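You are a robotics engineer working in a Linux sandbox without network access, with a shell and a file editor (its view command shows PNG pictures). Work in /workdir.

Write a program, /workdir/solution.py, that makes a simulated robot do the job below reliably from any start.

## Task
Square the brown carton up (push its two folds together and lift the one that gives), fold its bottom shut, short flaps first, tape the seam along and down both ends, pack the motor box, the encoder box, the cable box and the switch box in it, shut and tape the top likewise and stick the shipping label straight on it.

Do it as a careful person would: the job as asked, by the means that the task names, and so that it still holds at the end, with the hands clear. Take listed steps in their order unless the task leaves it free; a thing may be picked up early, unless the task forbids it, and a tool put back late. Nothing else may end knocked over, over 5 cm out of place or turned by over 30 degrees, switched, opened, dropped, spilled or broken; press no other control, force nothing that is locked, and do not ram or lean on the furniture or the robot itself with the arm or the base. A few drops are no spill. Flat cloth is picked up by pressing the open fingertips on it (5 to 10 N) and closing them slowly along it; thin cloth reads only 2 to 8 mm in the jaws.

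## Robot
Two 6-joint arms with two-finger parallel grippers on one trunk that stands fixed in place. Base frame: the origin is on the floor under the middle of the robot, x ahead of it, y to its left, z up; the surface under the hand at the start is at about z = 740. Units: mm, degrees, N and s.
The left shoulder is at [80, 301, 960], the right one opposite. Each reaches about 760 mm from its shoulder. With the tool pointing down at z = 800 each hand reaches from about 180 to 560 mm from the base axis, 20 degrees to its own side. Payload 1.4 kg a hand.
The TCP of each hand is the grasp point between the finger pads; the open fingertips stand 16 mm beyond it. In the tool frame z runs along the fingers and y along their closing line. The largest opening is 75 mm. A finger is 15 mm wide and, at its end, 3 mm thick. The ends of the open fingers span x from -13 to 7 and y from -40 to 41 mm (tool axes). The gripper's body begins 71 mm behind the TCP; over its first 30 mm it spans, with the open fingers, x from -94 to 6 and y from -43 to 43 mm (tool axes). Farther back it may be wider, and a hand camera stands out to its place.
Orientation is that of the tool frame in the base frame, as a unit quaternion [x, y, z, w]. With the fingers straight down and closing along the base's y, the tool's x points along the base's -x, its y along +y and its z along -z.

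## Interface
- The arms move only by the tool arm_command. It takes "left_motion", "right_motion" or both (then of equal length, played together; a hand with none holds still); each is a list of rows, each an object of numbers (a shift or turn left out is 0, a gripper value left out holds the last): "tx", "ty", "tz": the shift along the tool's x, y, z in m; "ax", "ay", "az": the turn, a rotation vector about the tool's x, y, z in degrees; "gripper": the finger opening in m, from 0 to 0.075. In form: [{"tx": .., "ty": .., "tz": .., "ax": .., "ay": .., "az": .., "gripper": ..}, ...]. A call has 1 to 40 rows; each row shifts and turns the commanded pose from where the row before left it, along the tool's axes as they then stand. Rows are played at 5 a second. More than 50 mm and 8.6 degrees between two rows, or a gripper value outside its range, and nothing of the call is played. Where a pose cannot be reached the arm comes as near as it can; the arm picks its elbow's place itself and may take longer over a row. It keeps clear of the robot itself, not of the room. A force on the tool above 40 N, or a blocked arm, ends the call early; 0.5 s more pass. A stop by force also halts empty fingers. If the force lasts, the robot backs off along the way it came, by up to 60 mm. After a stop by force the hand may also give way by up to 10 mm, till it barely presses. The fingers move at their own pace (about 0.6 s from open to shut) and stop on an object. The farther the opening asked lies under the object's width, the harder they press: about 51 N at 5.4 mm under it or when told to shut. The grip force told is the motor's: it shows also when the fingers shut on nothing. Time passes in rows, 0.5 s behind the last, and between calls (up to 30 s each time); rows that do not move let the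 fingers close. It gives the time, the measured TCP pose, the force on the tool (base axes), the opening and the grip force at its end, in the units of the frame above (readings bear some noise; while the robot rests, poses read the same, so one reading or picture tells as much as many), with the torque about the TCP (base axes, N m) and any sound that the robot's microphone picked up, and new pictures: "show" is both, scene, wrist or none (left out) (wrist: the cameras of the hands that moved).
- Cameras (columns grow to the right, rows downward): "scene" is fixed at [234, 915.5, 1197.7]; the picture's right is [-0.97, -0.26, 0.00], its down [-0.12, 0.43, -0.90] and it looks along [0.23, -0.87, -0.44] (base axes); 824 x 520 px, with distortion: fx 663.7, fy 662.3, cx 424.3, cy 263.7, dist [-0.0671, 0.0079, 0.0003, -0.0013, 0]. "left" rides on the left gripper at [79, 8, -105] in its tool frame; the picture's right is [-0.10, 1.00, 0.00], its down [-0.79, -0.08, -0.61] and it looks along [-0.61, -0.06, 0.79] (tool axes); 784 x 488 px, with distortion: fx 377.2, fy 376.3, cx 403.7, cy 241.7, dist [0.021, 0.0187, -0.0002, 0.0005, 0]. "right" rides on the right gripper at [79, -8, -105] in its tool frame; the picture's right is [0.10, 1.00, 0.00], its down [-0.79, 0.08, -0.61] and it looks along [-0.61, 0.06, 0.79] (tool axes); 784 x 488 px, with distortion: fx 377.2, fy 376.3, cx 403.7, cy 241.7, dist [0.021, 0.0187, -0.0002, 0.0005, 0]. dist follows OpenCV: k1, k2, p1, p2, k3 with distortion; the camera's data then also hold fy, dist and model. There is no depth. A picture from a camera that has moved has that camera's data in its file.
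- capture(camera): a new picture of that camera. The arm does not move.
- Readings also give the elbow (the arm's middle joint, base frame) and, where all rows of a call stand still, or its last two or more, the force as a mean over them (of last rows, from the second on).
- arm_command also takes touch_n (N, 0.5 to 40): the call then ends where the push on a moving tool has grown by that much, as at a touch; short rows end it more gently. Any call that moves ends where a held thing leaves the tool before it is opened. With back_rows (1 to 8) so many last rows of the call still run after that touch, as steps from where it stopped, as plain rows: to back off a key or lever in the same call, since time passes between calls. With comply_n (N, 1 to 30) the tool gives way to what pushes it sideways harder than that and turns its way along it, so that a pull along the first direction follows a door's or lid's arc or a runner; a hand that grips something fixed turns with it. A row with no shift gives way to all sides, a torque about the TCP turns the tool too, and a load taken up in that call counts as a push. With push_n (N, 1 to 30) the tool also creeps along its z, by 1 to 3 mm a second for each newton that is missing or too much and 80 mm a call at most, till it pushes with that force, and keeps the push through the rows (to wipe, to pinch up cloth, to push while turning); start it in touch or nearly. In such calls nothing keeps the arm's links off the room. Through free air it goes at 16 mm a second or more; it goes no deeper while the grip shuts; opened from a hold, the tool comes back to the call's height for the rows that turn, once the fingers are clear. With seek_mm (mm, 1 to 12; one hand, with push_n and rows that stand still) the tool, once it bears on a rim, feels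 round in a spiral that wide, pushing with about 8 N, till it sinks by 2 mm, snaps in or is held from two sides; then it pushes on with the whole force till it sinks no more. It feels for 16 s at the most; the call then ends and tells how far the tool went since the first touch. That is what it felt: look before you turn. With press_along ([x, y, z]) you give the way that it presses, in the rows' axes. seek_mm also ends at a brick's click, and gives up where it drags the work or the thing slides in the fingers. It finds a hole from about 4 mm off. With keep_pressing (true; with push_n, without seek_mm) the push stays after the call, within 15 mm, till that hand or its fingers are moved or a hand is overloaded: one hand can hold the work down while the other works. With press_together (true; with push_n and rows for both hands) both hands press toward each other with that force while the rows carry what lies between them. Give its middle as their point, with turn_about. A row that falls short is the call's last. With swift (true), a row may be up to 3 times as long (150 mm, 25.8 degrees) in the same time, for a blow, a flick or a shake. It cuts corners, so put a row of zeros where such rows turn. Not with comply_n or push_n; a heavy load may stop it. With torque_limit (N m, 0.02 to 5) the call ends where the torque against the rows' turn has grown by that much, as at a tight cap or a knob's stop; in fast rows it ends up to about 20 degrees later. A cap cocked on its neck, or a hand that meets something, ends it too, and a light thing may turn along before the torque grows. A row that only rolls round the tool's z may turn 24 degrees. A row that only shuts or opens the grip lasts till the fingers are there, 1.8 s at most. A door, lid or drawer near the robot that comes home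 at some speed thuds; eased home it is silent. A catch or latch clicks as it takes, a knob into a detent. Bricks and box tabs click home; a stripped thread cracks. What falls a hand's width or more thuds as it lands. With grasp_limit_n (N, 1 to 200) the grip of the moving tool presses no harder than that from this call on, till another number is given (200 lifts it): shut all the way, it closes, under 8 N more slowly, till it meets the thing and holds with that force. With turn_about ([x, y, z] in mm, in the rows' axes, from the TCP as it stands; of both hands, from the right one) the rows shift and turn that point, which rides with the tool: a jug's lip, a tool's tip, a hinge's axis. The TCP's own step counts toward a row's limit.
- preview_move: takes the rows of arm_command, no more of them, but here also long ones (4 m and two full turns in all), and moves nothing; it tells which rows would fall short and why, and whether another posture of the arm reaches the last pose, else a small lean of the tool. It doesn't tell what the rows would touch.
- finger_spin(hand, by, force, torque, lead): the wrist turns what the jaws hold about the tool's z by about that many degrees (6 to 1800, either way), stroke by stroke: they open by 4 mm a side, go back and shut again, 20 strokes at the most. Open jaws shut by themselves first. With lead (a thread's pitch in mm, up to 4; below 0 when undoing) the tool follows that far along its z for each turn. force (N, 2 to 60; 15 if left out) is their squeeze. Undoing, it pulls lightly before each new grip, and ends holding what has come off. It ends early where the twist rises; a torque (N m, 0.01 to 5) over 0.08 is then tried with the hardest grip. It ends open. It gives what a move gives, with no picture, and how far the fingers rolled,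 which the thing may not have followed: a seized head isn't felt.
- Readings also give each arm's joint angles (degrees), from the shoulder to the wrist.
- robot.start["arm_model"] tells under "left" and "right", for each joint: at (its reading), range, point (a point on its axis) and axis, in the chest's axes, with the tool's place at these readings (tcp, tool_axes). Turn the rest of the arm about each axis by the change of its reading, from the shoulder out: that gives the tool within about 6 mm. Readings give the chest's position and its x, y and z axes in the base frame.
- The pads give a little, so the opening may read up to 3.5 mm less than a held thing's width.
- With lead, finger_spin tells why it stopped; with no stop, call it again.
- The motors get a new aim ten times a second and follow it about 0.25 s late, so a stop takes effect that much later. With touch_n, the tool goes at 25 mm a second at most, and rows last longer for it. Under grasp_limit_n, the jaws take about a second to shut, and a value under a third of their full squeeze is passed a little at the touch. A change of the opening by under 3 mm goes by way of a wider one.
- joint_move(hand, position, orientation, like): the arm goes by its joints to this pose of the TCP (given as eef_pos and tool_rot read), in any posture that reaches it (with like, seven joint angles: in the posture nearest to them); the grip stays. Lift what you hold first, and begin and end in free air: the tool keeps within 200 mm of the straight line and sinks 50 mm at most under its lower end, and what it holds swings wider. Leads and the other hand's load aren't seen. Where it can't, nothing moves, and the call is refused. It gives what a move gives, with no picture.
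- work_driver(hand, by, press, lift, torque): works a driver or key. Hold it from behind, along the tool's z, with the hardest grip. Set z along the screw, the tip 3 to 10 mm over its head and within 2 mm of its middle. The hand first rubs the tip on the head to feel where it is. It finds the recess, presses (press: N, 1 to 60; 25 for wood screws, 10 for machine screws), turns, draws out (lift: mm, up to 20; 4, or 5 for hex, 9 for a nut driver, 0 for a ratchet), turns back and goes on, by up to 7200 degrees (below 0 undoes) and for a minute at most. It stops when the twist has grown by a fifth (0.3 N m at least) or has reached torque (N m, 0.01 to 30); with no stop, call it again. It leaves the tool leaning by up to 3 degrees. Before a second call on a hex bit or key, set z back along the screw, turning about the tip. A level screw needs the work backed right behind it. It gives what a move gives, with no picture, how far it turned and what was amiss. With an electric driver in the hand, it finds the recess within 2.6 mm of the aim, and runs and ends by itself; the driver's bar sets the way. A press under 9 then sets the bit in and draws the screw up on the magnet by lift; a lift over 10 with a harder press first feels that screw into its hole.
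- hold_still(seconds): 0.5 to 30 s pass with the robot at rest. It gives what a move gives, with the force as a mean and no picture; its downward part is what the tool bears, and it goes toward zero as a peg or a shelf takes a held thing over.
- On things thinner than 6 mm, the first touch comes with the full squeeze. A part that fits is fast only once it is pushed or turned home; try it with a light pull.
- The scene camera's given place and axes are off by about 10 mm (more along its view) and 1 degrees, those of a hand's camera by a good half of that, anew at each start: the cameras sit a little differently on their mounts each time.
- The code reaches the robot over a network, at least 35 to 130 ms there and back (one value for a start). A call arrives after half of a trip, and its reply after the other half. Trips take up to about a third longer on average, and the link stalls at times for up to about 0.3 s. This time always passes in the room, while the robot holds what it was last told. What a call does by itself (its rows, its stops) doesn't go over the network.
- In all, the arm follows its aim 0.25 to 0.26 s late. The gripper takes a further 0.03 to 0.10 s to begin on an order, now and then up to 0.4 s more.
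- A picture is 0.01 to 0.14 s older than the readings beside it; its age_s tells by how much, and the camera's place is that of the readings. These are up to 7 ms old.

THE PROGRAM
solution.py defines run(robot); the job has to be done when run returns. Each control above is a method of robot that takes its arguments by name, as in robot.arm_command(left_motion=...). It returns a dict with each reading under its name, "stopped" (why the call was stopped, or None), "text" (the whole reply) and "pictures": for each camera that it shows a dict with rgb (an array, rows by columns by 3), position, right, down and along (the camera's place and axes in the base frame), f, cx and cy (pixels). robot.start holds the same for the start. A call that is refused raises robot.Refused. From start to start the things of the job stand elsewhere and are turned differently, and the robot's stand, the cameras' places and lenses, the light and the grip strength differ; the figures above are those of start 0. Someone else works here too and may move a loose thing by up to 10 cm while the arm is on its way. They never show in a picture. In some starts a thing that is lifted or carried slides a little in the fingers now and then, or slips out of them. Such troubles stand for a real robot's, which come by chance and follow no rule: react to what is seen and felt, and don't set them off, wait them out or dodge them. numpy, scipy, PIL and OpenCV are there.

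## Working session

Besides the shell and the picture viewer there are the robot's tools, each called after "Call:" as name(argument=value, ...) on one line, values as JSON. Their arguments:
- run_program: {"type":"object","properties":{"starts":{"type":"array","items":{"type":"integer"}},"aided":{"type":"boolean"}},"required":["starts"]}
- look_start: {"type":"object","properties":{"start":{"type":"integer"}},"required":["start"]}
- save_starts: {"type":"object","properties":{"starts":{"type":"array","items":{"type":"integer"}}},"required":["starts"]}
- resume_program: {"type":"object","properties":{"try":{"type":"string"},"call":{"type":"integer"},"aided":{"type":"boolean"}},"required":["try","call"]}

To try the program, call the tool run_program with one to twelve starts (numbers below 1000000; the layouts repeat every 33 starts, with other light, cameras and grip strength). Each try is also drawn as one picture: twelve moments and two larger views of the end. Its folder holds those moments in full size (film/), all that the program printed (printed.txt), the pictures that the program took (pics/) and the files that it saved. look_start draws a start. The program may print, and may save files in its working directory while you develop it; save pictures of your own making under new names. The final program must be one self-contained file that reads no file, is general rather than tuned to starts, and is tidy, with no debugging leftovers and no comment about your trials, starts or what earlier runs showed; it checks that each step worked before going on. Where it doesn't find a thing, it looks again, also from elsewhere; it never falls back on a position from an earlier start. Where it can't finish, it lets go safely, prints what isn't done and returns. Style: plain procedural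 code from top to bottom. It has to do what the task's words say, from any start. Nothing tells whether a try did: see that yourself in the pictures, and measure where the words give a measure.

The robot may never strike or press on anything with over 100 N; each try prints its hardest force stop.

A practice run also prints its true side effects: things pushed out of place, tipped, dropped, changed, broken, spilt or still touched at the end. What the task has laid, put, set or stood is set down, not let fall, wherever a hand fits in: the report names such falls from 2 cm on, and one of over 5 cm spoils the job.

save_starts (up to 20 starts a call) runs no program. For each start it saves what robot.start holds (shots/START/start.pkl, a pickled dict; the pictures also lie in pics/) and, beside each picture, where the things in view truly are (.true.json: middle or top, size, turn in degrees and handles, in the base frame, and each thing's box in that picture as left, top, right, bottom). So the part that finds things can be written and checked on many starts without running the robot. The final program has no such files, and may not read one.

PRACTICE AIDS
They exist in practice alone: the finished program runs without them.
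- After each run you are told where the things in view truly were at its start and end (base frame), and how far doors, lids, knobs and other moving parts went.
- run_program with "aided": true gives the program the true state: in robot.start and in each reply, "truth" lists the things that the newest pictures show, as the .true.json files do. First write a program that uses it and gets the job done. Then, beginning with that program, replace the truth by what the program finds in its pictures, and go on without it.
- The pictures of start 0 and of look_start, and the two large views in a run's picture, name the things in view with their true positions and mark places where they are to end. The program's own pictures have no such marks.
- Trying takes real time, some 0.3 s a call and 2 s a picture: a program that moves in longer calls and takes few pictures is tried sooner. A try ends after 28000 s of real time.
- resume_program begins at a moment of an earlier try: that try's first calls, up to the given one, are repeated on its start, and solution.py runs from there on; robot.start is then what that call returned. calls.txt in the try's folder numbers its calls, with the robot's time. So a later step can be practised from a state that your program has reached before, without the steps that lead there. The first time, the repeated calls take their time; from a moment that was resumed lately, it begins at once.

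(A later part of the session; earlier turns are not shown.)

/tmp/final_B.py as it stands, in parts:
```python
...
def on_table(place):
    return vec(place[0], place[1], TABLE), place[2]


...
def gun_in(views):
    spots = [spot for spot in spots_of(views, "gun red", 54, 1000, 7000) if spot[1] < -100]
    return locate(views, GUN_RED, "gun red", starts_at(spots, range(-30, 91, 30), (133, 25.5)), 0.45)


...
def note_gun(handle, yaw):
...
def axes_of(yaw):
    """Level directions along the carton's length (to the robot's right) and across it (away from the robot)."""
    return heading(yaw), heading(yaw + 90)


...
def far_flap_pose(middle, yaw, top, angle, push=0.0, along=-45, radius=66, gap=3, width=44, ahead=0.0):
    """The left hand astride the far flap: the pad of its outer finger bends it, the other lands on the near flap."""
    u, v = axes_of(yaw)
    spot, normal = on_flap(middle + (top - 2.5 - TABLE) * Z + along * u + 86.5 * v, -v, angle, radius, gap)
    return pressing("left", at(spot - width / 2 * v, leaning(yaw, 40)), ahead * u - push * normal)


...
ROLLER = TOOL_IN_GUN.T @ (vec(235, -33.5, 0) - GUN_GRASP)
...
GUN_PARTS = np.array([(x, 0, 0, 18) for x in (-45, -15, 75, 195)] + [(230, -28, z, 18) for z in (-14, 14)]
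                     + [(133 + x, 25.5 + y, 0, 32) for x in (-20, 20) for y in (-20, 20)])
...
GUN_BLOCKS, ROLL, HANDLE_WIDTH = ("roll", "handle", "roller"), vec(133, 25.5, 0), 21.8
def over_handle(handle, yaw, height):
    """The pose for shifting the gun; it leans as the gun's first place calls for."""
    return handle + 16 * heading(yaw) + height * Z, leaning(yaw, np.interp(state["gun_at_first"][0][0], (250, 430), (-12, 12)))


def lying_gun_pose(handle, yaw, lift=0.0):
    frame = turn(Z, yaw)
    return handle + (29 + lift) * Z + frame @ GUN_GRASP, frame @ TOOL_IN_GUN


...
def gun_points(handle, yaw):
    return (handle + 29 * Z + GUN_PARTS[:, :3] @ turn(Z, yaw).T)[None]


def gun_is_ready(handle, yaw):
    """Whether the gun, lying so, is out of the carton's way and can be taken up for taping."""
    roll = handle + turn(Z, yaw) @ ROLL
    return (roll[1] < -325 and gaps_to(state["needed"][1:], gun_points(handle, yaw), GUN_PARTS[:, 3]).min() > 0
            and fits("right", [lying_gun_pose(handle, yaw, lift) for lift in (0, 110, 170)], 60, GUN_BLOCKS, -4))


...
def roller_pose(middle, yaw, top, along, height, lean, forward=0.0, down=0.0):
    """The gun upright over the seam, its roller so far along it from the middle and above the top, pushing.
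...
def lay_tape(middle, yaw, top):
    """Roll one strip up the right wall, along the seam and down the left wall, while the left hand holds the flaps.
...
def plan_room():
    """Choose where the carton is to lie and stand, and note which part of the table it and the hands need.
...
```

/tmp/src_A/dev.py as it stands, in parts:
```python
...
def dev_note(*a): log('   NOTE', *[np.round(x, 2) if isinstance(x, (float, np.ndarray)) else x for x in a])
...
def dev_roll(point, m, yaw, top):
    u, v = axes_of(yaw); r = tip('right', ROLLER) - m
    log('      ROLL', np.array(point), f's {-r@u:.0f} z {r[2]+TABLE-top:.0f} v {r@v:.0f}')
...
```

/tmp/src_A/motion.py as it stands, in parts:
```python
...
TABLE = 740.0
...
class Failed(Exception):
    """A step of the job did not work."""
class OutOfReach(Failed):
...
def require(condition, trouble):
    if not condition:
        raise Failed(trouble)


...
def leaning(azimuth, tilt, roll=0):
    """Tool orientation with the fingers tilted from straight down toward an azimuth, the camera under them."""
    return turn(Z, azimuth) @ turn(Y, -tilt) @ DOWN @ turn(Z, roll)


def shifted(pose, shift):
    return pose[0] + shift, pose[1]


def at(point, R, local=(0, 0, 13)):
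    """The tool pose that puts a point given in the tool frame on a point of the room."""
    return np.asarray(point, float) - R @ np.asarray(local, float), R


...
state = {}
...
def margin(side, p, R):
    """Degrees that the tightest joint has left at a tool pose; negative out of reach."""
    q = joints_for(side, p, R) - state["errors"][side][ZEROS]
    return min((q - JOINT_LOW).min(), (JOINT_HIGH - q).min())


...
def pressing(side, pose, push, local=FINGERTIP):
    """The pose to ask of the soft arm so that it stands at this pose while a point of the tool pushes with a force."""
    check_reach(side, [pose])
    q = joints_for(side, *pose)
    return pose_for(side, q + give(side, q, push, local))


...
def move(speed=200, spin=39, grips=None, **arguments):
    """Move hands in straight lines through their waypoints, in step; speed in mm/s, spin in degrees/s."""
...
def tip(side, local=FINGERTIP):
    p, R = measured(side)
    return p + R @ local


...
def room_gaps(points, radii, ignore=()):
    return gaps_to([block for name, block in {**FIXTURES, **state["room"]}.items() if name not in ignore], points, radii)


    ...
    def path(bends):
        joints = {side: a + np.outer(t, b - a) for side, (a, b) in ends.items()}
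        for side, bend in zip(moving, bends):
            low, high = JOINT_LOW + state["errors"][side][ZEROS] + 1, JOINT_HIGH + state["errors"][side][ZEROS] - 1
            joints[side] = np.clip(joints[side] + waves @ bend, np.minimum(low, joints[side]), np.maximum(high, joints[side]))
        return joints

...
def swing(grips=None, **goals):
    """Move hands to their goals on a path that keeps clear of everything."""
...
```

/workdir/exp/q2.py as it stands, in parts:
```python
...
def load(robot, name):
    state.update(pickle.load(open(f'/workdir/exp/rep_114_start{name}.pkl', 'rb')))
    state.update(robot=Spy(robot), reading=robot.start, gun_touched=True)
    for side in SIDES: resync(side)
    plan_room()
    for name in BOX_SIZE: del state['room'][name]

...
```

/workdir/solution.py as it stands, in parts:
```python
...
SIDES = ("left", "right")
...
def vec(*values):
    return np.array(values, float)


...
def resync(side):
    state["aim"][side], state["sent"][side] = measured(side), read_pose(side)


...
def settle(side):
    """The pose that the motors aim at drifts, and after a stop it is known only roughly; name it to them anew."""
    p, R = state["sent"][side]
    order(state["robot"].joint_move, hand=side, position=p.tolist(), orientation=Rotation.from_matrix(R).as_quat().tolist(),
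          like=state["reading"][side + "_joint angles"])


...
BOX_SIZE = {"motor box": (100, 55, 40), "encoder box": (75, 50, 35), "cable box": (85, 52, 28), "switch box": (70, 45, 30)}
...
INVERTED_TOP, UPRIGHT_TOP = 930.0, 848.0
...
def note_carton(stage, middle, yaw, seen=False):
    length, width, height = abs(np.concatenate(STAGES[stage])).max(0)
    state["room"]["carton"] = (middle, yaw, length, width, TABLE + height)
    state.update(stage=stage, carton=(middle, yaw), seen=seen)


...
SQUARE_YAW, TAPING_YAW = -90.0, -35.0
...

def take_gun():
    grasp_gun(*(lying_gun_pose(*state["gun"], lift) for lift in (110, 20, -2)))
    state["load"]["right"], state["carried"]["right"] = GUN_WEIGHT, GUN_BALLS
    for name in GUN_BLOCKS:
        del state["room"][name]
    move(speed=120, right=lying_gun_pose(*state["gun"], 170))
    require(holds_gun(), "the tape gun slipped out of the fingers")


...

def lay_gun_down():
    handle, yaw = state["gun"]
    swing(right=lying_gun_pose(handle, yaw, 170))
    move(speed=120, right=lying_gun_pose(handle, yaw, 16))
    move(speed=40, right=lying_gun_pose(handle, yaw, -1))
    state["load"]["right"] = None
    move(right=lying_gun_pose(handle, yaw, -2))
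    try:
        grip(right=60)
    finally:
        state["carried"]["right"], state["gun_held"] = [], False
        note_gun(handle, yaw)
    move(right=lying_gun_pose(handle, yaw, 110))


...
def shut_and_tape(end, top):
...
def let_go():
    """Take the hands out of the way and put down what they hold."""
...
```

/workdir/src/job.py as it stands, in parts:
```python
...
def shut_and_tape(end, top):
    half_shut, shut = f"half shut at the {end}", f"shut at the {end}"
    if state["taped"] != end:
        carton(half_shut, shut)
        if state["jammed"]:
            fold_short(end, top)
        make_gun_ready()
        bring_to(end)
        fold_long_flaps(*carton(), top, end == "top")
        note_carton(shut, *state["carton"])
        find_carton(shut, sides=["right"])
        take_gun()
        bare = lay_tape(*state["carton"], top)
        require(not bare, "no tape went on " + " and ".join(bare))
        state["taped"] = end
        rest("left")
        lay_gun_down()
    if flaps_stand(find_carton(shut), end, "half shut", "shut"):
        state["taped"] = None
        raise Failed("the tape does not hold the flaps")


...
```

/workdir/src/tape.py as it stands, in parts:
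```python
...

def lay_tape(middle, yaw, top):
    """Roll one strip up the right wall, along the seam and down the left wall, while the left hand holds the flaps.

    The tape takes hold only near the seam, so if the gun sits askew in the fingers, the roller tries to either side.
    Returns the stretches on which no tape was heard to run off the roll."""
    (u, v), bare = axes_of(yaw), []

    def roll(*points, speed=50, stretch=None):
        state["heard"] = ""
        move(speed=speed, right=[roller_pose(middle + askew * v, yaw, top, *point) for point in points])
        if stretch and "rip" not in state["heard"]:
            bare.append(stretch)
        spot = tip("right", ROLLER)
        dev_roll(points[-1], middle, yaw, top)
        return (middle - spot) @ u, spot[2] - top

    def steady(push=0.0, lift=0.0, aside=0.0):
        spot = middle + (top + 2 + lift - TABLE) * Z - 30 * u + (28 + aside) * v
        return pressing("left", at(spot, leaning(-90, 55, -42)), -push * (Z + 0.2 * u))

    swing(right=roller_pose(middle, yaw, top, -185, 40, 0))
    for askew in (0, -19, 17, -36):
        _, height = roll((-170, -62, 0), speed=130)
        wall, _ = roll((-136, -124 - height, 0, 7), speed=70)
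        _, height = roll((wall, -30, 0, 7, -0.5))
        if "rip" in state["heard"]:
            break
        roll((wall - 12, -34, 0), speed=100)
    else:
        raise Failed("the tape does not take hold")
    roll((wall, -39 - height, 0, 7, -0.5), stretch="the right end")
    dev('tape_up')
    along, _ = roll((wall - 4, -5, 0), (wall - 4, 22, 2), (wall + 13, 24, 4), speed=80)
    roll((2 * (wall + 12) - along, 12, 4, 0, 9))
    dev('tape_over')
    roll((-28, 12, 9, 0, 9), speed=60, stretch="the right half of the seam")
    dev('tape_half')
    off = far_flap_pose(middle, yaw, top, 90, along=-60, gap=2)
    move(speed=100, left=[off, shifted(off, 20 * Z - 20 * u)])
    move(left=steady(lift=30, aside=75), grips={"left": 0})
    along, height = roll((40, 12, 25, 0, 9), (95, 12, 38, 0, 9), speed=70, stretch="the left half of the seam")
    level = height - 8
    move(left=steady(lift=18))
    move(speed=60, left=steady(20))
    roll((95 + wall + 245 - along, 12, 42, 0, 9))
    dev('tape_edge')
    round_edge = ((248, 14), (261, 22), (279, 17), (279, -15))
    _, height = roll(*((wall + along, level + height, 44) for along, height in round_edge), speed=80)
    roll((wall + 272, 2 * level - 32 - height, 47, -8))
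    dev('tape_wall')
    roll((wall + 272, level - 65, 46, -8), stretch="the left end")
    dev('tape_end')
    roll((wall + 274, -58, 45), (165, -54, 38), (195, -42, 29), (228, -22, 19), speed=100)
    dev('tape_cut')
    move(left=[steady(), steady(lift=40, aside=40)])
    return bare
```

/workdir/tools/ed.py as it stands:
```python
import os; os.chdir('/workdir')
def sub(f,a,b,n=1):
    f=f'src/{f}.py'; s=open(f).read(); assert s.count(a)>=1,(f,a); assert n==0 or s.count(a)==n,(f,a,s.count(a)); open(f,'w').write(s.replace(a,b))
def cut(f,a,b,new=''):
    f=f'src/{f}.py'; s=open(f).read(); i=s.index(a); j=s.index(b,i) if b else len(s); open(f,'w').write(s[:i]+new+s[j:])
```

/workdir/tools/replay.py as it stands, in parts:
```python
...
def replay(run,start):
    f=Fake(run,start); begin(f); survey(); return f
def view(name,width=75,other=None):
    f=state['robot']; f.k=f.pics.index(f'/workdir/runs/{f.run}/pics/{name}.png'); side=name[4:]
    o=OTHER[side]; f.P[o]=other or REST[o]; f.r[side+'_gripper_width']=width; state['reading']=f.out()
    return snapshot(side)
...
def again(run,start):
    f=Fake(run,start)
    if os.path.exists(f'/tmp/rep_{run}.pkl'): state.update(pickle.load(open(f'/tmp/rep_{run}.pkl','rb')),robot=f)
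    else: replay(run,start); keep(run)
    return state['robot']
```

View /tmp/m1.png

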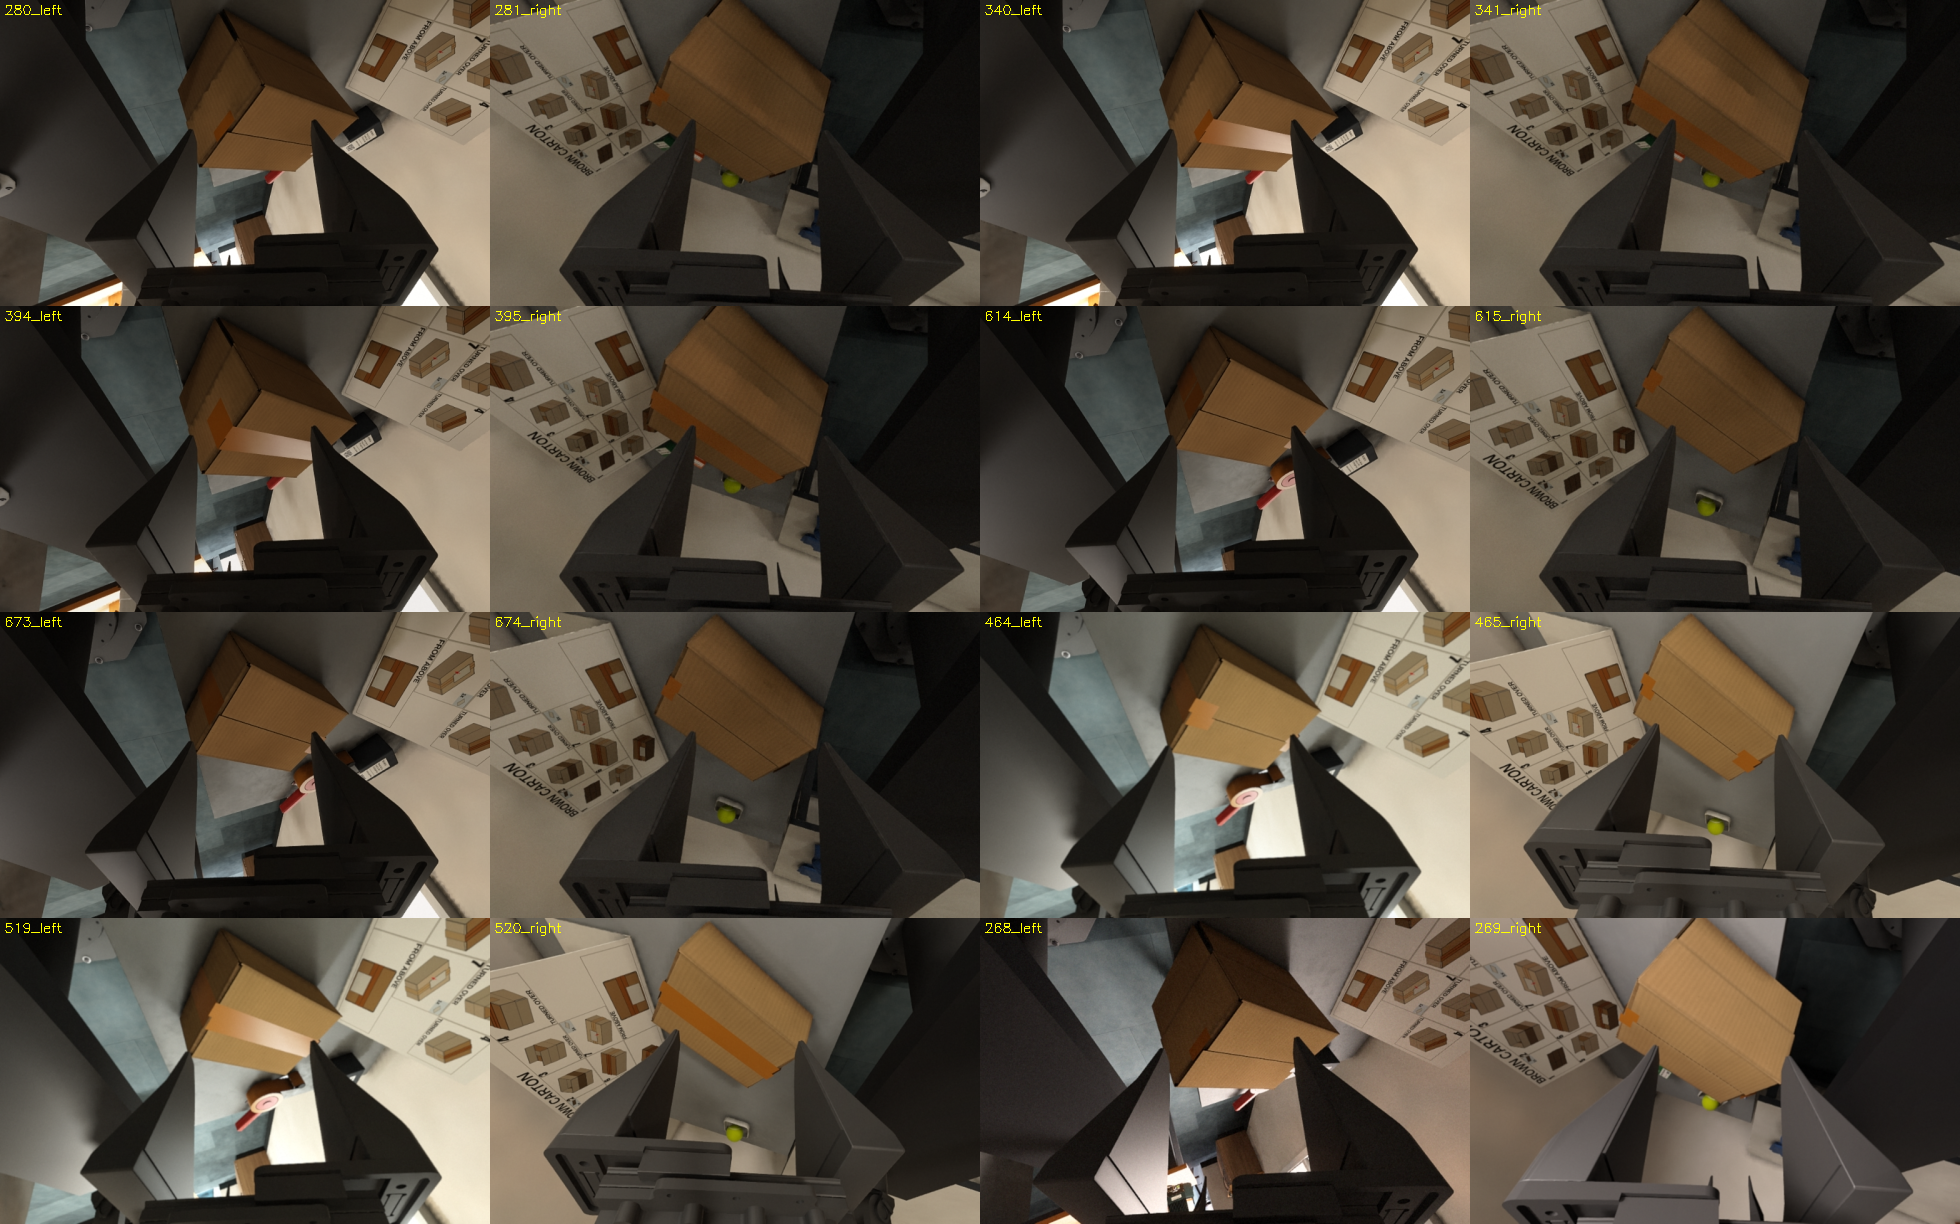

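```bash
cd /workdir/runs; python3 - <<'E'
import cv2,numpy as np
a='126_start171/pics/';b='126_start132/pics/';c='122_start152/pics/'
fs=[a+'280_left',a+'281_right',a+'340_left',a+'341_right',a+'614_left',a+'615_right',a+'673_left',a+'674_right',b+'464_left',b+'465_right',b+'519_left',b+'520_right',c+'268_left',c+'269_right',c+'322_left',c+'323_right']
ims=[]
for f in fs:
    im=cv2.imread(f+'.png')[40:300,250:560]; im=(255*(im/ max(np.percentile(im,70)*1.25,1))**0.8).clip(0,255).astype(np.uint8)
    im=cv2.resize(im,None,fx=1.6,fy=1.6,interpolation=cv2.INTER_CUBIC); cv2.putText(im,f[9:12]+f[-10:],(4,16),0,0.6,(0,255,255),2); ims.append(im)
cv2.imwrite('/tmp/m1.png',np.vstack([np.hstack(ims[k:k+4]) for k in range(0,16,4)]))
E
cd /workdir; grep -n "def pressing" -A16 src/motion.py; grep -n "def dev_roll" -A8 src/dev.py; ls runs | tail -60 | tr '\n' ' '; grep -l "no tape went" runs/*/printed.txt | tr '\n' ' '; sed -n 196,236p runs/126_start171/calls.txt | tr '\n' ';'
```

```text
161:def pressing(side, pose, push, local=FINGERTIP):
162-    """The pose to ask of the soft arm so that it stands at this pose while a point of the tool pushes with a force."""
163-    check_reach(side, [pose])
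164-    q = joints_for(side, *pose)
165-    return pose_for(side, q + give(side, q, push, local))
166-
167-
168-# ---------------------------------------------------------------- motion
169-
170-def read_pose(side):
171-    r = state["reading"]
172-    return np.array(r[side + "_eef_pos"], float), Rotation.from_quat(r[side + "_tool_rot"]).as_matrix()
173-
174-
175-def read_joints(side):
176-    a, s = state["reading"][side + "_joint angles"], SIGN[side]
177-    return vec(-s * a[0], a[1], a[3], a[4], s * (a[5] - 90), -s * a[6])
72:def dev_roll(point, m, yaw, top):
73-    u, v = axes_of(yaw); r = tip('right', ROLLER) - m
74-    log('      ROLL', np.array(point), f's {-r@u:.0f} z {r[2]+TABLE-top:.0f} v {r@v:.0f}')
75-def dev_edge(ys, score):
76-    k = np.argmax(score); far = abs(np.arange(len(score)) - k) > 7; state['edge_score'] = (ys[k + 1], score[k], ys[1 + np.argmax(score * far)], (score * far).max()); log('   EDGE', state['edge_score'])
77-def dev_gun():
78-    g = truth('red tape gun'); log('   GUN', state['gun'][0][:2], round(state['gun'][1], 1), 'true', g and (g['handles'][0], g['yaw'], g['tilt']))
79-def dev_carton(views):
80-    m, yaw = state['carton']; t = truth('brown carton'); st = state['stage']; e = ''
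114_start121 114_start122 114_start123 114_start124 114_start125 116_start121 118_start114 118_start116 118_start117 118_start118 118_start119 118_start120 118_start122 118_start125 119_start125 120_start114 120_start115 120_start116 120_start117 120_start118 120_start119 120_start120 120_start121 120_start122 120_start123 120_start124 120_start125 121_start115 121_start116 121_start118 121_start119 121_start120 121_start122 121_start124 121_start125 122_start134 122_start135 122_start136 122_start137 122_start138 122_start139 122_start140 122_start141 122_start142 122_start143 122_start152 122_start154 125_start133 126_start126 126_start127 126_start128 126_start129 126_start130 126_start131 126_start132 126_start133 126_start144 126_start145 126_start146 126_start171 runs/102_start58/printed.txt runs/104_start40/printed.txt runs/104_start41/printed.txt runs/104_start42/printed.txt runs/107_start33/printed.txt runs/122_start152/printed.txt runs/126_start132/printed.txt runs/126_start171/printed.txt 196 292.4 s arm_command;197 296.3 s arm_command;198 297.9 s arm_command;199 300.4 s arm_command;200 303.1 s arm_command;201 303.8 s joint_move;202 303.9 s capture;203 312.8 s arm_command;204 312.9 s capture;205 314.7 s arm_command;206 315.9 s arm_command;207 318.0 s arm_command;208 325.6 s arm_command;209 327.1 s arm_command;210 329.1 s arm_command;211 330.5 s arm_command;212 331.9 s arm_command;213 334.0 s arm_command;214 336.4 s arm_command;215 339.0 s arm_command;216 341.0 s arm_command;217 342.8 s arm_command;218 346.5 s arm_command;219 347.5 s arm_command;220 350.3 s arm_command;221 351.9 s arm_command;222 354.3 s arm_command;223 356.1 s arm_command;224 357.6 s arm_command;225 359.8 s arm_command;226 361.4 s arm_command;227 362.4 s arm_command;228 363.6 s arm_command;229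 364.3 s arm_command;230 366.3 s arm_command;231 367.1 s joint_move;232 367.8 s joint_move;233 375.8 s arm_command;234 377.7 s arm_command;235 378.9 s arm_command;236 379.7 s arm_command;
```

View /tmp/m1.png

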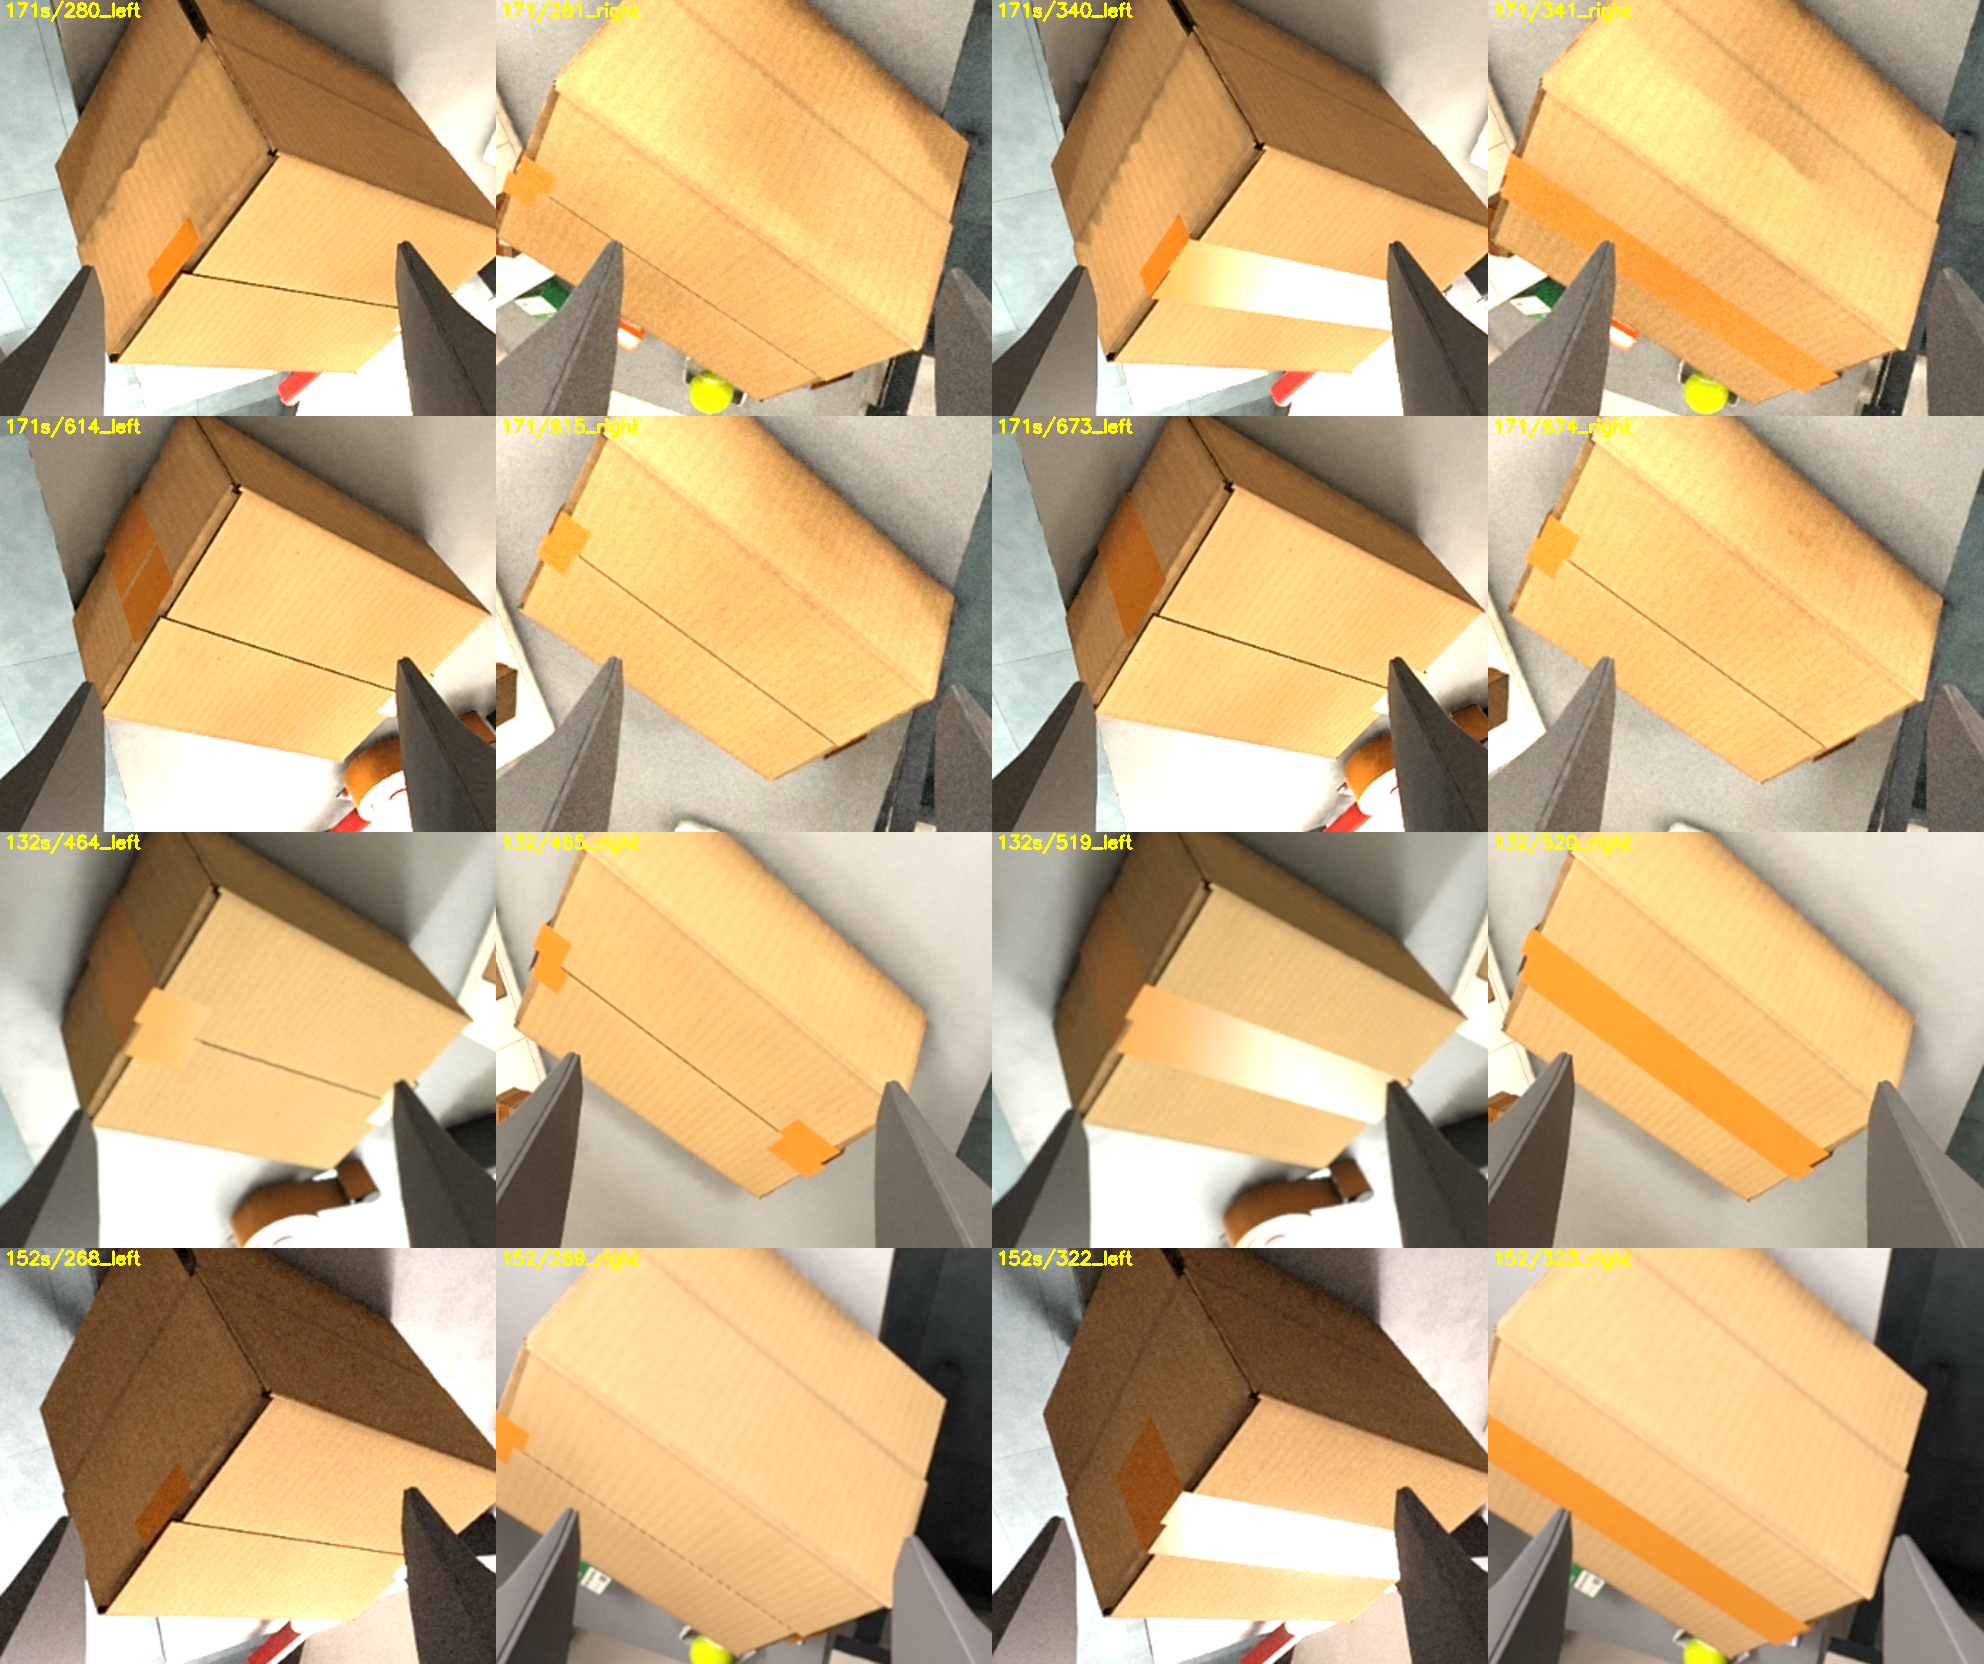

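```bash
cd /workdir/runs; for r in 102_start58 107_start33 104_start40; do echo == $r; grep -E "ROLL|no tape|gun width|GUN|TAPE|slip" $r/printed.txt | cut -c1-130 | head -48 | sed 's/  */ /g' | paste - - | head -24; done; echo; python3 - <<'E'
import glob,re,numpy as np,collections
D=collections.defaultdict(list)
for p in glob.glob('/workdir/runs/1[01]*/printed.txt'):
    for m in re.finditer(r'ROLL \[(.*?)\] s (\S+) z (\S+) v (\S+)',open(p).read()):
        a=[float(x) for x in m[1].split()]; D[(a[2],*a[3:])].append([float(m[k]) for k in (2,3,4)])
for k,v in D.items():
    if len(v)>10: v=np.array(v); print(k,len(v),np.median(v,0),v.std(0).round(1))
E
```

```text
== 102_start58
Trouble: no tape went on the right end.	
== 107_start33
Trouble: no tape went on the left end.	
== 104_start40
Trouble: no tape went on the right end and the right half of the seam and the left half of the seam and the left end.	
```

```bash
cd /workdir; cp -r src /tmp/src_B; cat tools/build.sh; sed -n 100,130p src/dev.py | cut -c1-260; sed -n 196,212p src/motion.py; python3 - <<'E'
exec(open('tools/ed.py').read())
cut('tape','def lay_tape(middle, yaw, top):',None,'''def lay_tape(middle, yaw, top):
    """Roll one strip up the right wall, along the seam and down the left wall, while the left hand holds the flaps.

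    The tape takes hold only near the seam, and the gun may sit askew in the fingers; so wherever no tape is heard
    to run off the roll, the roller goes back and tries to either side."""
    (u, v), askew = axes_of(yaw), 0

    def roll(*points, speed=50):
        state["heard"] = ""
        move(speed=speed, right=[roller_pose(middle + askew * v, yaw, top, *point) for point in points])
        spot = tip("right", ROLLER)
        dev_roll(points[-1], middle, yaw, top)
        dev_note('askew', askew, "rip" in state["heard"])
        return (middle - spot) @ u, spot[2] - top

    def tape(stretch, stroke, way_back, start, speed=50):
        nonlocal askew
        for change in (-11, 22, None):
            reached = roll(*stroke, speed=speed)
            if "rip" in state["heard"]:
                return reached
            require(change, "no tape went on " + stretch)
            roll(*way_back, speed=80)
            askew += change
            roll(way_back[-1], start)

    def steady(push=0.0, lift=0.0, aside=0.0):
        spot = middle + (top + 2 + lift - TABLE) * Z - 30 * u + (28 + aside) * v
        return pressing("left", at(spot, leaning(-90, 55, -42)), -push * (Z + 0.2 * u))

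    swing(right=roller_pose(middle, yaw, top, -185, 40, 0))
    for askew in (0, -19, 17, -36):
        _, height = roll((-170, -62, 0), speed=130)
        wall, _ = roll((-136, -124 - height, 0, 7), speed=70)
        _, height = roll((wall, -30, 0, 7, -0.5))
        if "rip" in state["heard"]:
            break
        roll((wall - 12, -34, 0), speed=100)
    else:
        raise Failed("the tape does not take hold")
    tape("the right end", [(wall, -39 - height, 0, 7, -0.5)], [(wall - 12, -12, 0), (wall - 12, -62, 0)], (wall, -62, 0, 7))
    along, _ = roll((wall - 4, -5, 0), (wall - 4, 22, 2), (wall + 13, 24, 4), speed=80)
    start = (2 * (wall + 12) - along, 12, 4, 0, 9)
    roll(start)
    tape("the right half of the seam", [(-28, 12, 9, 0, 9)], [(-28, 26, 9), (wall + 13, 26, 4)], start, 60)
    off = far_flap_pose(middle, yaw, top, 90, along=-60, gap=2)
    move(speed=100, left=[off, shifted(off, 20 * Z - 20 * u)])
    move(left=steady(lift=30, aside=75), grips={"left": 0})
    along, height = tape("the left half of the seam", [(40, 12, 25, 0, 9), (95, 12, 38, 0, 9)],
                         [(95, 26, 38), (40, 26, 25), (-55, 26, 8)], (-55, 12, 8, 0, 9), 70)
    level = height - 8
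    move(left=steady(lift=18))
    move(speed=60, left=steady(20))
    roll((95 + wall + 245 - along, 12, 42, 0, 9))
    round_edge = ((248, 14), (261, 22), (279, 17), (279, -15))
    _, height = roll(*((wall + along, level + height, 44) for along, height in round_edge), speed=80)
    start = (wall + 272, 2 * level - 32 - height, 47, -8)
    roll(start)
    tape("the left end", [(wall + 272, level - 65, 46, -8)], [(wall + 279, level - 60, 46), (wall + 279, level - 15, 44)], start)
    roll((wall + 274, -58, 45), (165, -54, 38), (195, -42, 29), (228, -22, 19), speed=100)
    move(left=[steady(), steady(lift=40, aside=40)])
''')
sub('job','''        bare = lay_tape(*state["carton"], top)
        require(not bare, "no tape went on " + " and ".join(bare))
''','''        lay_tape(*state["carton"], top)
''')
E
python3 - <<'E'
import glob,os
caps=[l.split() for l in open('/workdir/runs/126_start171/calls.txt') if 'capture' in l]
pics=[os.path.basename(p) for p in sorted(glob.glob('/workdir/runs/126_start171/pics/*.png')) if '/000_' not in p]
print([(c[0],p[:5]) for c,p in zip(caps,pics) if 190<int(p[:3])<300])
E
mkdir -p shots/171; cp shots/138/start.pkl shots/171/
```

```text
#!/bin/bash
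# build.sh [extra files]  -> dev build ; build.sh final -> production build
cd /workdir; S="src/motion.py src/vision.py src/find.py src/carton.py src/tape.py src/boxes.py src/label.py src/job.py"
if [ "$1" = final ]; then cat $S | grep -vE '^\s*dev(_[a-z]+)?\(' > solution.py; else cat $S src/dev.py "$@" > solution.py; fi; python3 -m py_compile solution.py
    t = time.process_time(); j = _fp(ends, widths, moving); g = gaps_along(j, widths, moving); t = time.process_time() - t
    N = ['arms'] + [s[0] + ':' + str(n) for s in moving for n in {**FIXTURES, **state['room']}]; w = lambda r: f'{r.min():.0f} {N[r.argmin()]}'
    if t > 1.5 or g.min() < 8: log(f'   PLAN {sys._getframe(2).f_code.co_name} {t:.1f}s gap {w(g.min(0))} ends {w(g[0])}, {w(g[-1])}')
    return j
_begin = begin
def begin(robot):
    r = robot.start
    if r['time'] < 0.5: return _begin(Spy(robot))
    state.update(robot=Spy(robot), reading=r)
    for f in sorted(glob.glob('/workdir/runs/*/states.pkl'), reverse=True):
        C = []
        with open(f, 'rb') as fh:
            while True:
                try: n, t, lp, rp, keep, lost, step, boundary = pickle.load(fh)
                except Exception: break
                e = np.abs(np.r_[lp, rp] - np.r_[r['left_eef_pos'], r['right_eef_pos']]).max()
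                if abs(t - r["time"]) < 25 and e < 4.0: C.append((abs(t - r['time']) + 5 * e - boundary, t, keep, lost, n, step))
        if C:
            _, t, keep, lost, n, step = min(C, key=lambda c: c[0])
            state.update(dict(heard='', tried=[], jumbled=False, jammed=False, gun_touched=True, taped=None, planned_for=keep.get('carton')), **keep); state['robot'].n = state['robot'].last = n; FIRST[0] = step; state['seen'] = False
            for side in lost: resync(side)
            log('resumed', f, n, 'step', step); return
    raise RuntimeError('NO STATE FOUND')
_k = [-1]
_let_go = let_go
def let_go():
    log('   TROUBLE', repr(sys.exc_info()[1]), [f'{f.name}:{f.lineno}' for f in traceback.extract_tb(sys.exc_info()[2])][1:7]); dev('trouble'); _let_go()
_persist = persist
def persist(step, *a):
    _k[0] += 1; k = STEP[0] = _k[0]
    if k < FIRST[0] or k > STOP_AFTER or k in SKIP: return True


def camera_axes(shot):
    return np.column_stack([shot["right"], shot["down"], shot["along"]])


def begin(robot):
    state.update(robot=robot, reading=robot.start, aim={}, sent={}, room={}, mount={}, load=dict.fromkeys(SIDES),
                 errors={side: np.zeros(16) for side in SIDES}, carried={side: [] for side in SIDES},
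                 greys={side: [] for side in SIDES}, heard="", size={}, box=None, packed=[], tried=[], jumbled=False, jammed=False,
                 gun_held=False, gun_touched=False, taped=None)
    for side in SIDES:
        resync(side)
        (p, R), shot = pose_for(side, read_joints(side)), robot.start["pictures"][side]
        state["mount"][side] = R.T @ (shot["position"] - p), R.T @ camera_axes(shot)


[('167', '197_l'), ('168', '198_r'), ('178', '209_l'), ('179', '210_r'), ('182', '213_r'), ('190', '223_l'), ('191', '224_r'), ('202', '236_r'), ('204', '239_r'), ('242', '280_l'), ('243', '281_r'), ('246', '285_r'), ('257', '297_r'), ('259', '299_r')]
```

Call:
save_starts(starts=[171])

```text
shots/171: start.pkl, pics/000_scene.true.json, pics/000_right.true.json, pics/000_left.true.json
```

```bash
cd /workdir; cat > /tmp/t3.py <<'E'
exec(open('/workdir/tools/replay.py').read())
f=again('126_start171',171); print('first',state['gun'],state['table_edge'],state['label']); plan_room()
for n in '080 093 213 285 344 549 618 677 692'.split():
    v=view(n+'_right'); p=gun_in([v]); 
    if p is not None: note_gun(*on_table(p))
    print(n,p,p is not None and gun_is_ready(*on_table(p)),flush=True)
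h,y=state['gun']; print([ (round(margin('right',*lying_gun_pose(h,y,l))) ) for l in (0,110,170)],[round(margin('right',*over_handle(h,y,l))) for l in (26,130)], room_gaps(gun_points(h,y), GUN_PARTS[:, 3], ("table", *GUN_BLOCKS)).min())
E
timeout 60 python3 /tmp/t3.py; grep -n "def fits" -A14 src/motion.py
```

```text
first (array([ 456.8, -344.9,  740. ]), np.float64(7.50559200103866)) -477.07628795651243 (array([ 797.7, -331.1,  740. ]), np.float64(-52.023871547344925))
080 [ 454.8 -346.2    7.4] False
093 [ 506.5 -459.    54. ] True
213 [ 505.  -460.    53.7] True
285 [ 517.  -459.6   54.7] True
344 [ 524.4 -460.7   55. ] True
549 [ 532.6 -460.4   55.8] True
618 [ 546.9 -463.3   55.6] True
677 [ 559. -461.   56.] False
692 [ 558.6 -462.    56. ] False
[13, 13, -6] [28, -4] 10.609341649861904
358:def fits(side, poses, width, ignore=(), gap=-2.0):
359-    """Whether a hand reaches all these poses without touching anything but the things named."""
360-    if any(margin(side, *pose) < 2 for pose in poses):
361-        return False
362-    joints = np.array([joints_for(side, *pose) for pose in poses])
363-    return room_gaps(*body(side, joints, np.full(len(poses), width)), ignore).min() > gap
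364-
365-
366-def gaps_along(joints, widths, moving):
367-    bodies = {side: body(side, joints[side], widths[side]) for side in SIDES}
368-    (a, ra), (b, rb) = bodies.values()
369-    squares = (a * a).sum(2)[:, :, None] + (b * b).sum(2)[:, None] - 2 * a @ b.transpose(0, 2, 1)
370-    between_arms = (np.sqrt(np.maximum(squares, 0)) - ra[:, None] - rb).min((1, 2))
371-    return np.column_stack([between_arms] + [room_gaps(*bodies[side]) for side in moving])
372-
```

```bash
cd /workdir; python3 - <<'E'
exec(open('tools/ed.py').read())
sub('tape','''def take_gun():
''','''def take_gun():
    state.setdefault("gun_parked", state["gun"])
''')
sub('tape','''def lay_gun_down():
    handle, yaw = state["gun"]
''','''def lay_gun_down():
    """Lay the gun where it was first taken up, so that its slips in the fingers do not add up."""
    handle, yaw = state["gun_parked"]
''')
E
cat src/{motion,vision,find,carton,tape,boxes,label,job}.py | grep -vE "^\s*dev(_[a-z]+)?\(" | sed 's/^        return (middle - spot) @ u, spot\[2\] - top/        print("ROLL", np.round(points[-1]), askew, "rip" in state["heard"], np.round([(middle - spot) @ u, spot[2] - top, (spot - middle) @ v]))\n&/' > solution.py
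cat >> solution.py <<'E'
def run(robot):
    import pickle
    r = robot.start; S = pickle.load(open('/tmp/rep_126_start171.pkl', 'rb')) if False else pickle.loads(bytes.fromhex(KEEP))
    state.update(S, robot=robot, reading=r)
    for side in SIDES: resync(side)
    for side in SIDES: settle(side)
    plan_room()
    for name in BOX_SIZE: del state["room"][name]
    note_gun(vec(505, -460, TABLE), 53.7); state["gun_touched"] = True
    note_carton("half shut at the bottom", state["bottom"], TAPING_YAW)
    for k in range(2):
        state["taped"] = None
        try: shut_and_tape("bottom", INVERTED_TOP); print("done")
        except Failed as e: print("FAILED", e); let_go()
E
python3 - <<'E'
import pickle,numpy as np
S=pickle.load(open('/tmp/rep_126_start171.pkl','rb')); S.pop('reading')
open('/workdir/solution.py','a').write(f'KEEP = "{pickle.dumps(S).hex()}"\n')
E
python3 -m py_compile solution.py; grep -c ROLL\" solution.py
```

```text
1
```

Call:
resume_program(try="126_start171", call=191)

```text
start 171: the program ran to its end; ended at 521 s after 113 calls; force stops 0; side effects: none; picture: runs/128_start171/film.png
truly, at the start (base frame, mm): brown carton middle [500.0, 53.0, 742.0], turned -94.0 degrees; motor box middle [495.0, 327.0, 760.0], turned -90.0 degrees; brown carton inside top [455.0, 57.0, 828.0], turned -94.0 degrees; encoder box middle [765.0, 400.0, 757.0], turned 33.0 degrees; cable box middle [651.0, 413.0, 754.0], turned -29.0 degrees; switch box middle [602.0, 273.0, 755.0], turned 14.0 degrees; shipping label middle [795.0, -330.0, 815.0], turned -52.0 degrees; brown carton back bottom flap middle [393.0, -109.0, 752.0], turned to 0.0 degrees (shut 90.0, open 0.0); brown carton right bottom flap middle [395.0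, -144.0, 745.0], turned to -0.0 degrees (shut 90.0, open 0.0); brown carton front bottom flap middle [406.0, 61.0, 742.0], turned to 0.0 degrees (shut 90.0, open 0.0); blue shorts middle [76.0, 643.0, 766.0], its own corners (two of the hem, then the upper outer ends) [[126.0, 628.0, 741.0], [44.0, 598.0, 741.0], [33.0, 655.0, 761.0], [41.0, 674.0, 741.0]], the middle of its top edge [-6.0, 623.0, 759.0], 28% lying open; brown carton left bottom flap middle [413.0, 95.0, 749.0], turned to 0.0 degrees (shut 90.0, open 0.0); brown carton back wall middle [487.0, -116.0, 752.0], turned to 178.0 degrees (shut 90.0, open 0.0); brown carton right wall middle [484.0, -151.0, 745.0], turned to 2.0 degrees (shut 90.0, open 0.0); tennis ball middle [494.0, 485.0, 777.0], turned -101.0 degrees; brown carton left wall middle [502.0, 89.0, 749.0], turned to 2.0 degrees (shut 90.0, open 0.0)
truly, at the end (base frame, mm): brown carton middle [361.0, -75.0, 876.0], turned -34.0 degrees; brown carton inside top [409.0, -3.0, 921.0], turned -34.0 degrees; encoder box middle [765.0, 400.0, 757.0], turned 33.0 degrees; cable box middle [651.0, 413.0, 754.0], turned -29.0 degrees; shipping label middle [795.0, -330.0, 815.0], turned -52.0 degrees; brown carton left bottom flap middle [345.0, 38.0, 921.0], turned to 93.0 degrees (shut 90.0, open 0.0); brown carton left wall middle [310.0, 63.0, 876.0], turned to 88.4 degrees (shut 90.0, open 0.0); brown carton front bottom flap middle [385.0, -39.0, 927.0], turned to 90.4 degrees (shut 90.0, open 0.0); brown carton back bottom flap middle [437.0, 30.0, 927.0], turned to 90.4 degrees (shut 90.0, open 0.0); brown carton right bottom flap middle [477.0, -48.0, 920.0], turned to 94.0 degrees (shut 90.0, open 0.0); brown carton back wall middle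 [461.0, 66.0, 876.0], turned to 91.6 degrees (shut 90.0, open 0.0); brown carton left top flap middle [310.0, 63.0, 787.0], turned to 0.0 degrees (shut 90.0, open 0.0); brown carton right wall middle [512.0, -72.0, 876.0], turned to 88.4 degrees (shut 90.0, open 0.0); brown carton front top flap middle [362.0, -74.0, 783.0], turned to 1.9 degrees (shut 90.0, open 0.0); brown carton back top flap middle [461.0, 65.0, 783.0], turned to 2.1 degrees (shut 90.0, open 0.0); brown carton right top flap middle [512.0, -73.0, 787.0], turned to 0.0 degrees (shut 90.0, open 0.0)
truly, parts that move: brown carton back bottom flap turns from 90 (shut) to 0 (open) degrees: 0 at the start, 0 to 90.4 on the way, 90.4 at the end; brown carton right bottom flap turns from 90 (shut) to 0 (open) degrees: -0 at the start, -0 to 158.2 on the way, 94 at the end; brown carton front bottom flap turns from 90 (shut) to 0 (open) degrees: 0 at the start, 0 to 90.5 on the way, 90.4 at the end; brown carton left bottom flap turns from 90 (shut) to 0 (open) degrees: 0 at the start, 0 to 153.8 on the way, 93 at the end; brown carton back wall turns from 90 (shut) to 0 (open) degrees: 178 at the start, 45 to 178 on the way, 91.6 at the end; brown carton right wall turns from 90 (shut) to 0 (open) degrees: 2 at the start, 2 to 135 on the way, 88.4 at the end; brown carton left wall turns from 90 (shut) to 0 (open) degrees: 2 at the start, 2 to 135 on the way, 88.4 at the end; brown carton right top flap turns from 90 (shut) to 0 (open) degrees: -0 at the start, -0 to -0 on the way, 0 at the end
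ROLL [-170  -62    0] 0 False [-169.  -68.   -1.]
ROLL [-136.  -56.    0.    7.] 0 False [-126.  -63.   -5.]
ROLL [-126.  -30.    0.    7.   -0.] 0 True [-125.  -36.   -1.]
ROLL [-126.   -3.    0.    7.   -0.] 0 True [-125.  -12.   -2.]
ROLL [-113.   24.    4.] 0 False [-112.   24.    1.]
ROLL [-116.   12.    4.    0.    9.] 0 True [-110.   15.   -1.]
ROLL [-28  12   9   0   9] 0 False [-36.  15.   6.]
ROLL [-113.   26.    4.] 0 False [-112.   24.   -1.]
ROLL [-116.   12.    4.    0.    9.] -11 False [-109.   15.   -6.]
ROLL [-28  12   9   0   9] -11 True [-41.  15.  -3.]
ROLL [95 12 38  0  9] -11 True [ 84.  12. -10.]
ROLL [130.  12.  42.   0.   9.] -11 True [116.  12. -12.]
ROLL [153. -11.  44.] -11 False [153. -10. -10.]
ROLL [146. -13.  47.  -8.] -11 True [130. -12. -15.]
ROLL [146. -61.  46.  -8.] -11 True [131. -54. -14.]
ROLL [228 -22  19] -11 False [230. -25. -10.]
done
ROLL [-170  -62    0] 0 False [-168.  -66.   -3.]
ROLL [-136.  -58.    0.    7.] 0 False [-125.  -61.   -1.]
ROLL [-125.  -30.    0.    7.   -0.] 0 True [-125.  -34.    2.]
ROLL [-125.   -5.    0.    7.   -0.] 0 True [-124.  -11.    2.]
ROLL [-112.   24.    4.] 0 False [-110.   23.    1.]
ROLL [-117.   12.    4.    0.    9.] 0 True [-107.   11.   -4.]
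ROLL [-28  12   9   0   9] 0 True [-38.  11.   4.]
ROLL [95 12 38  0  9] 0 True [80.  9. -4.]
ROLL [135.  12.  42.   0.   9.] 0 True [118.  10.  -5.]
ROLL [154. -14.  44.] 0 False [153. -12.  -0.]
ROLL [147. -18.  47.  -8.] 0 True [131. -15.  -6.]
ROLL [147. -64.  46.  -8.] 0 False [131. -57.  -4.]
ROLL [154. -14.  44.] 0 False [156. -17.   0.]
ROLL [147. -18.  47.  -8.] -11 False [129. -16. -17.]
ROLL [147. -64.  46.  -8.] -11 True [130. -56. -14.]
ROLL [228 -22  19] -11 False [231. -25. -12.]
done
```

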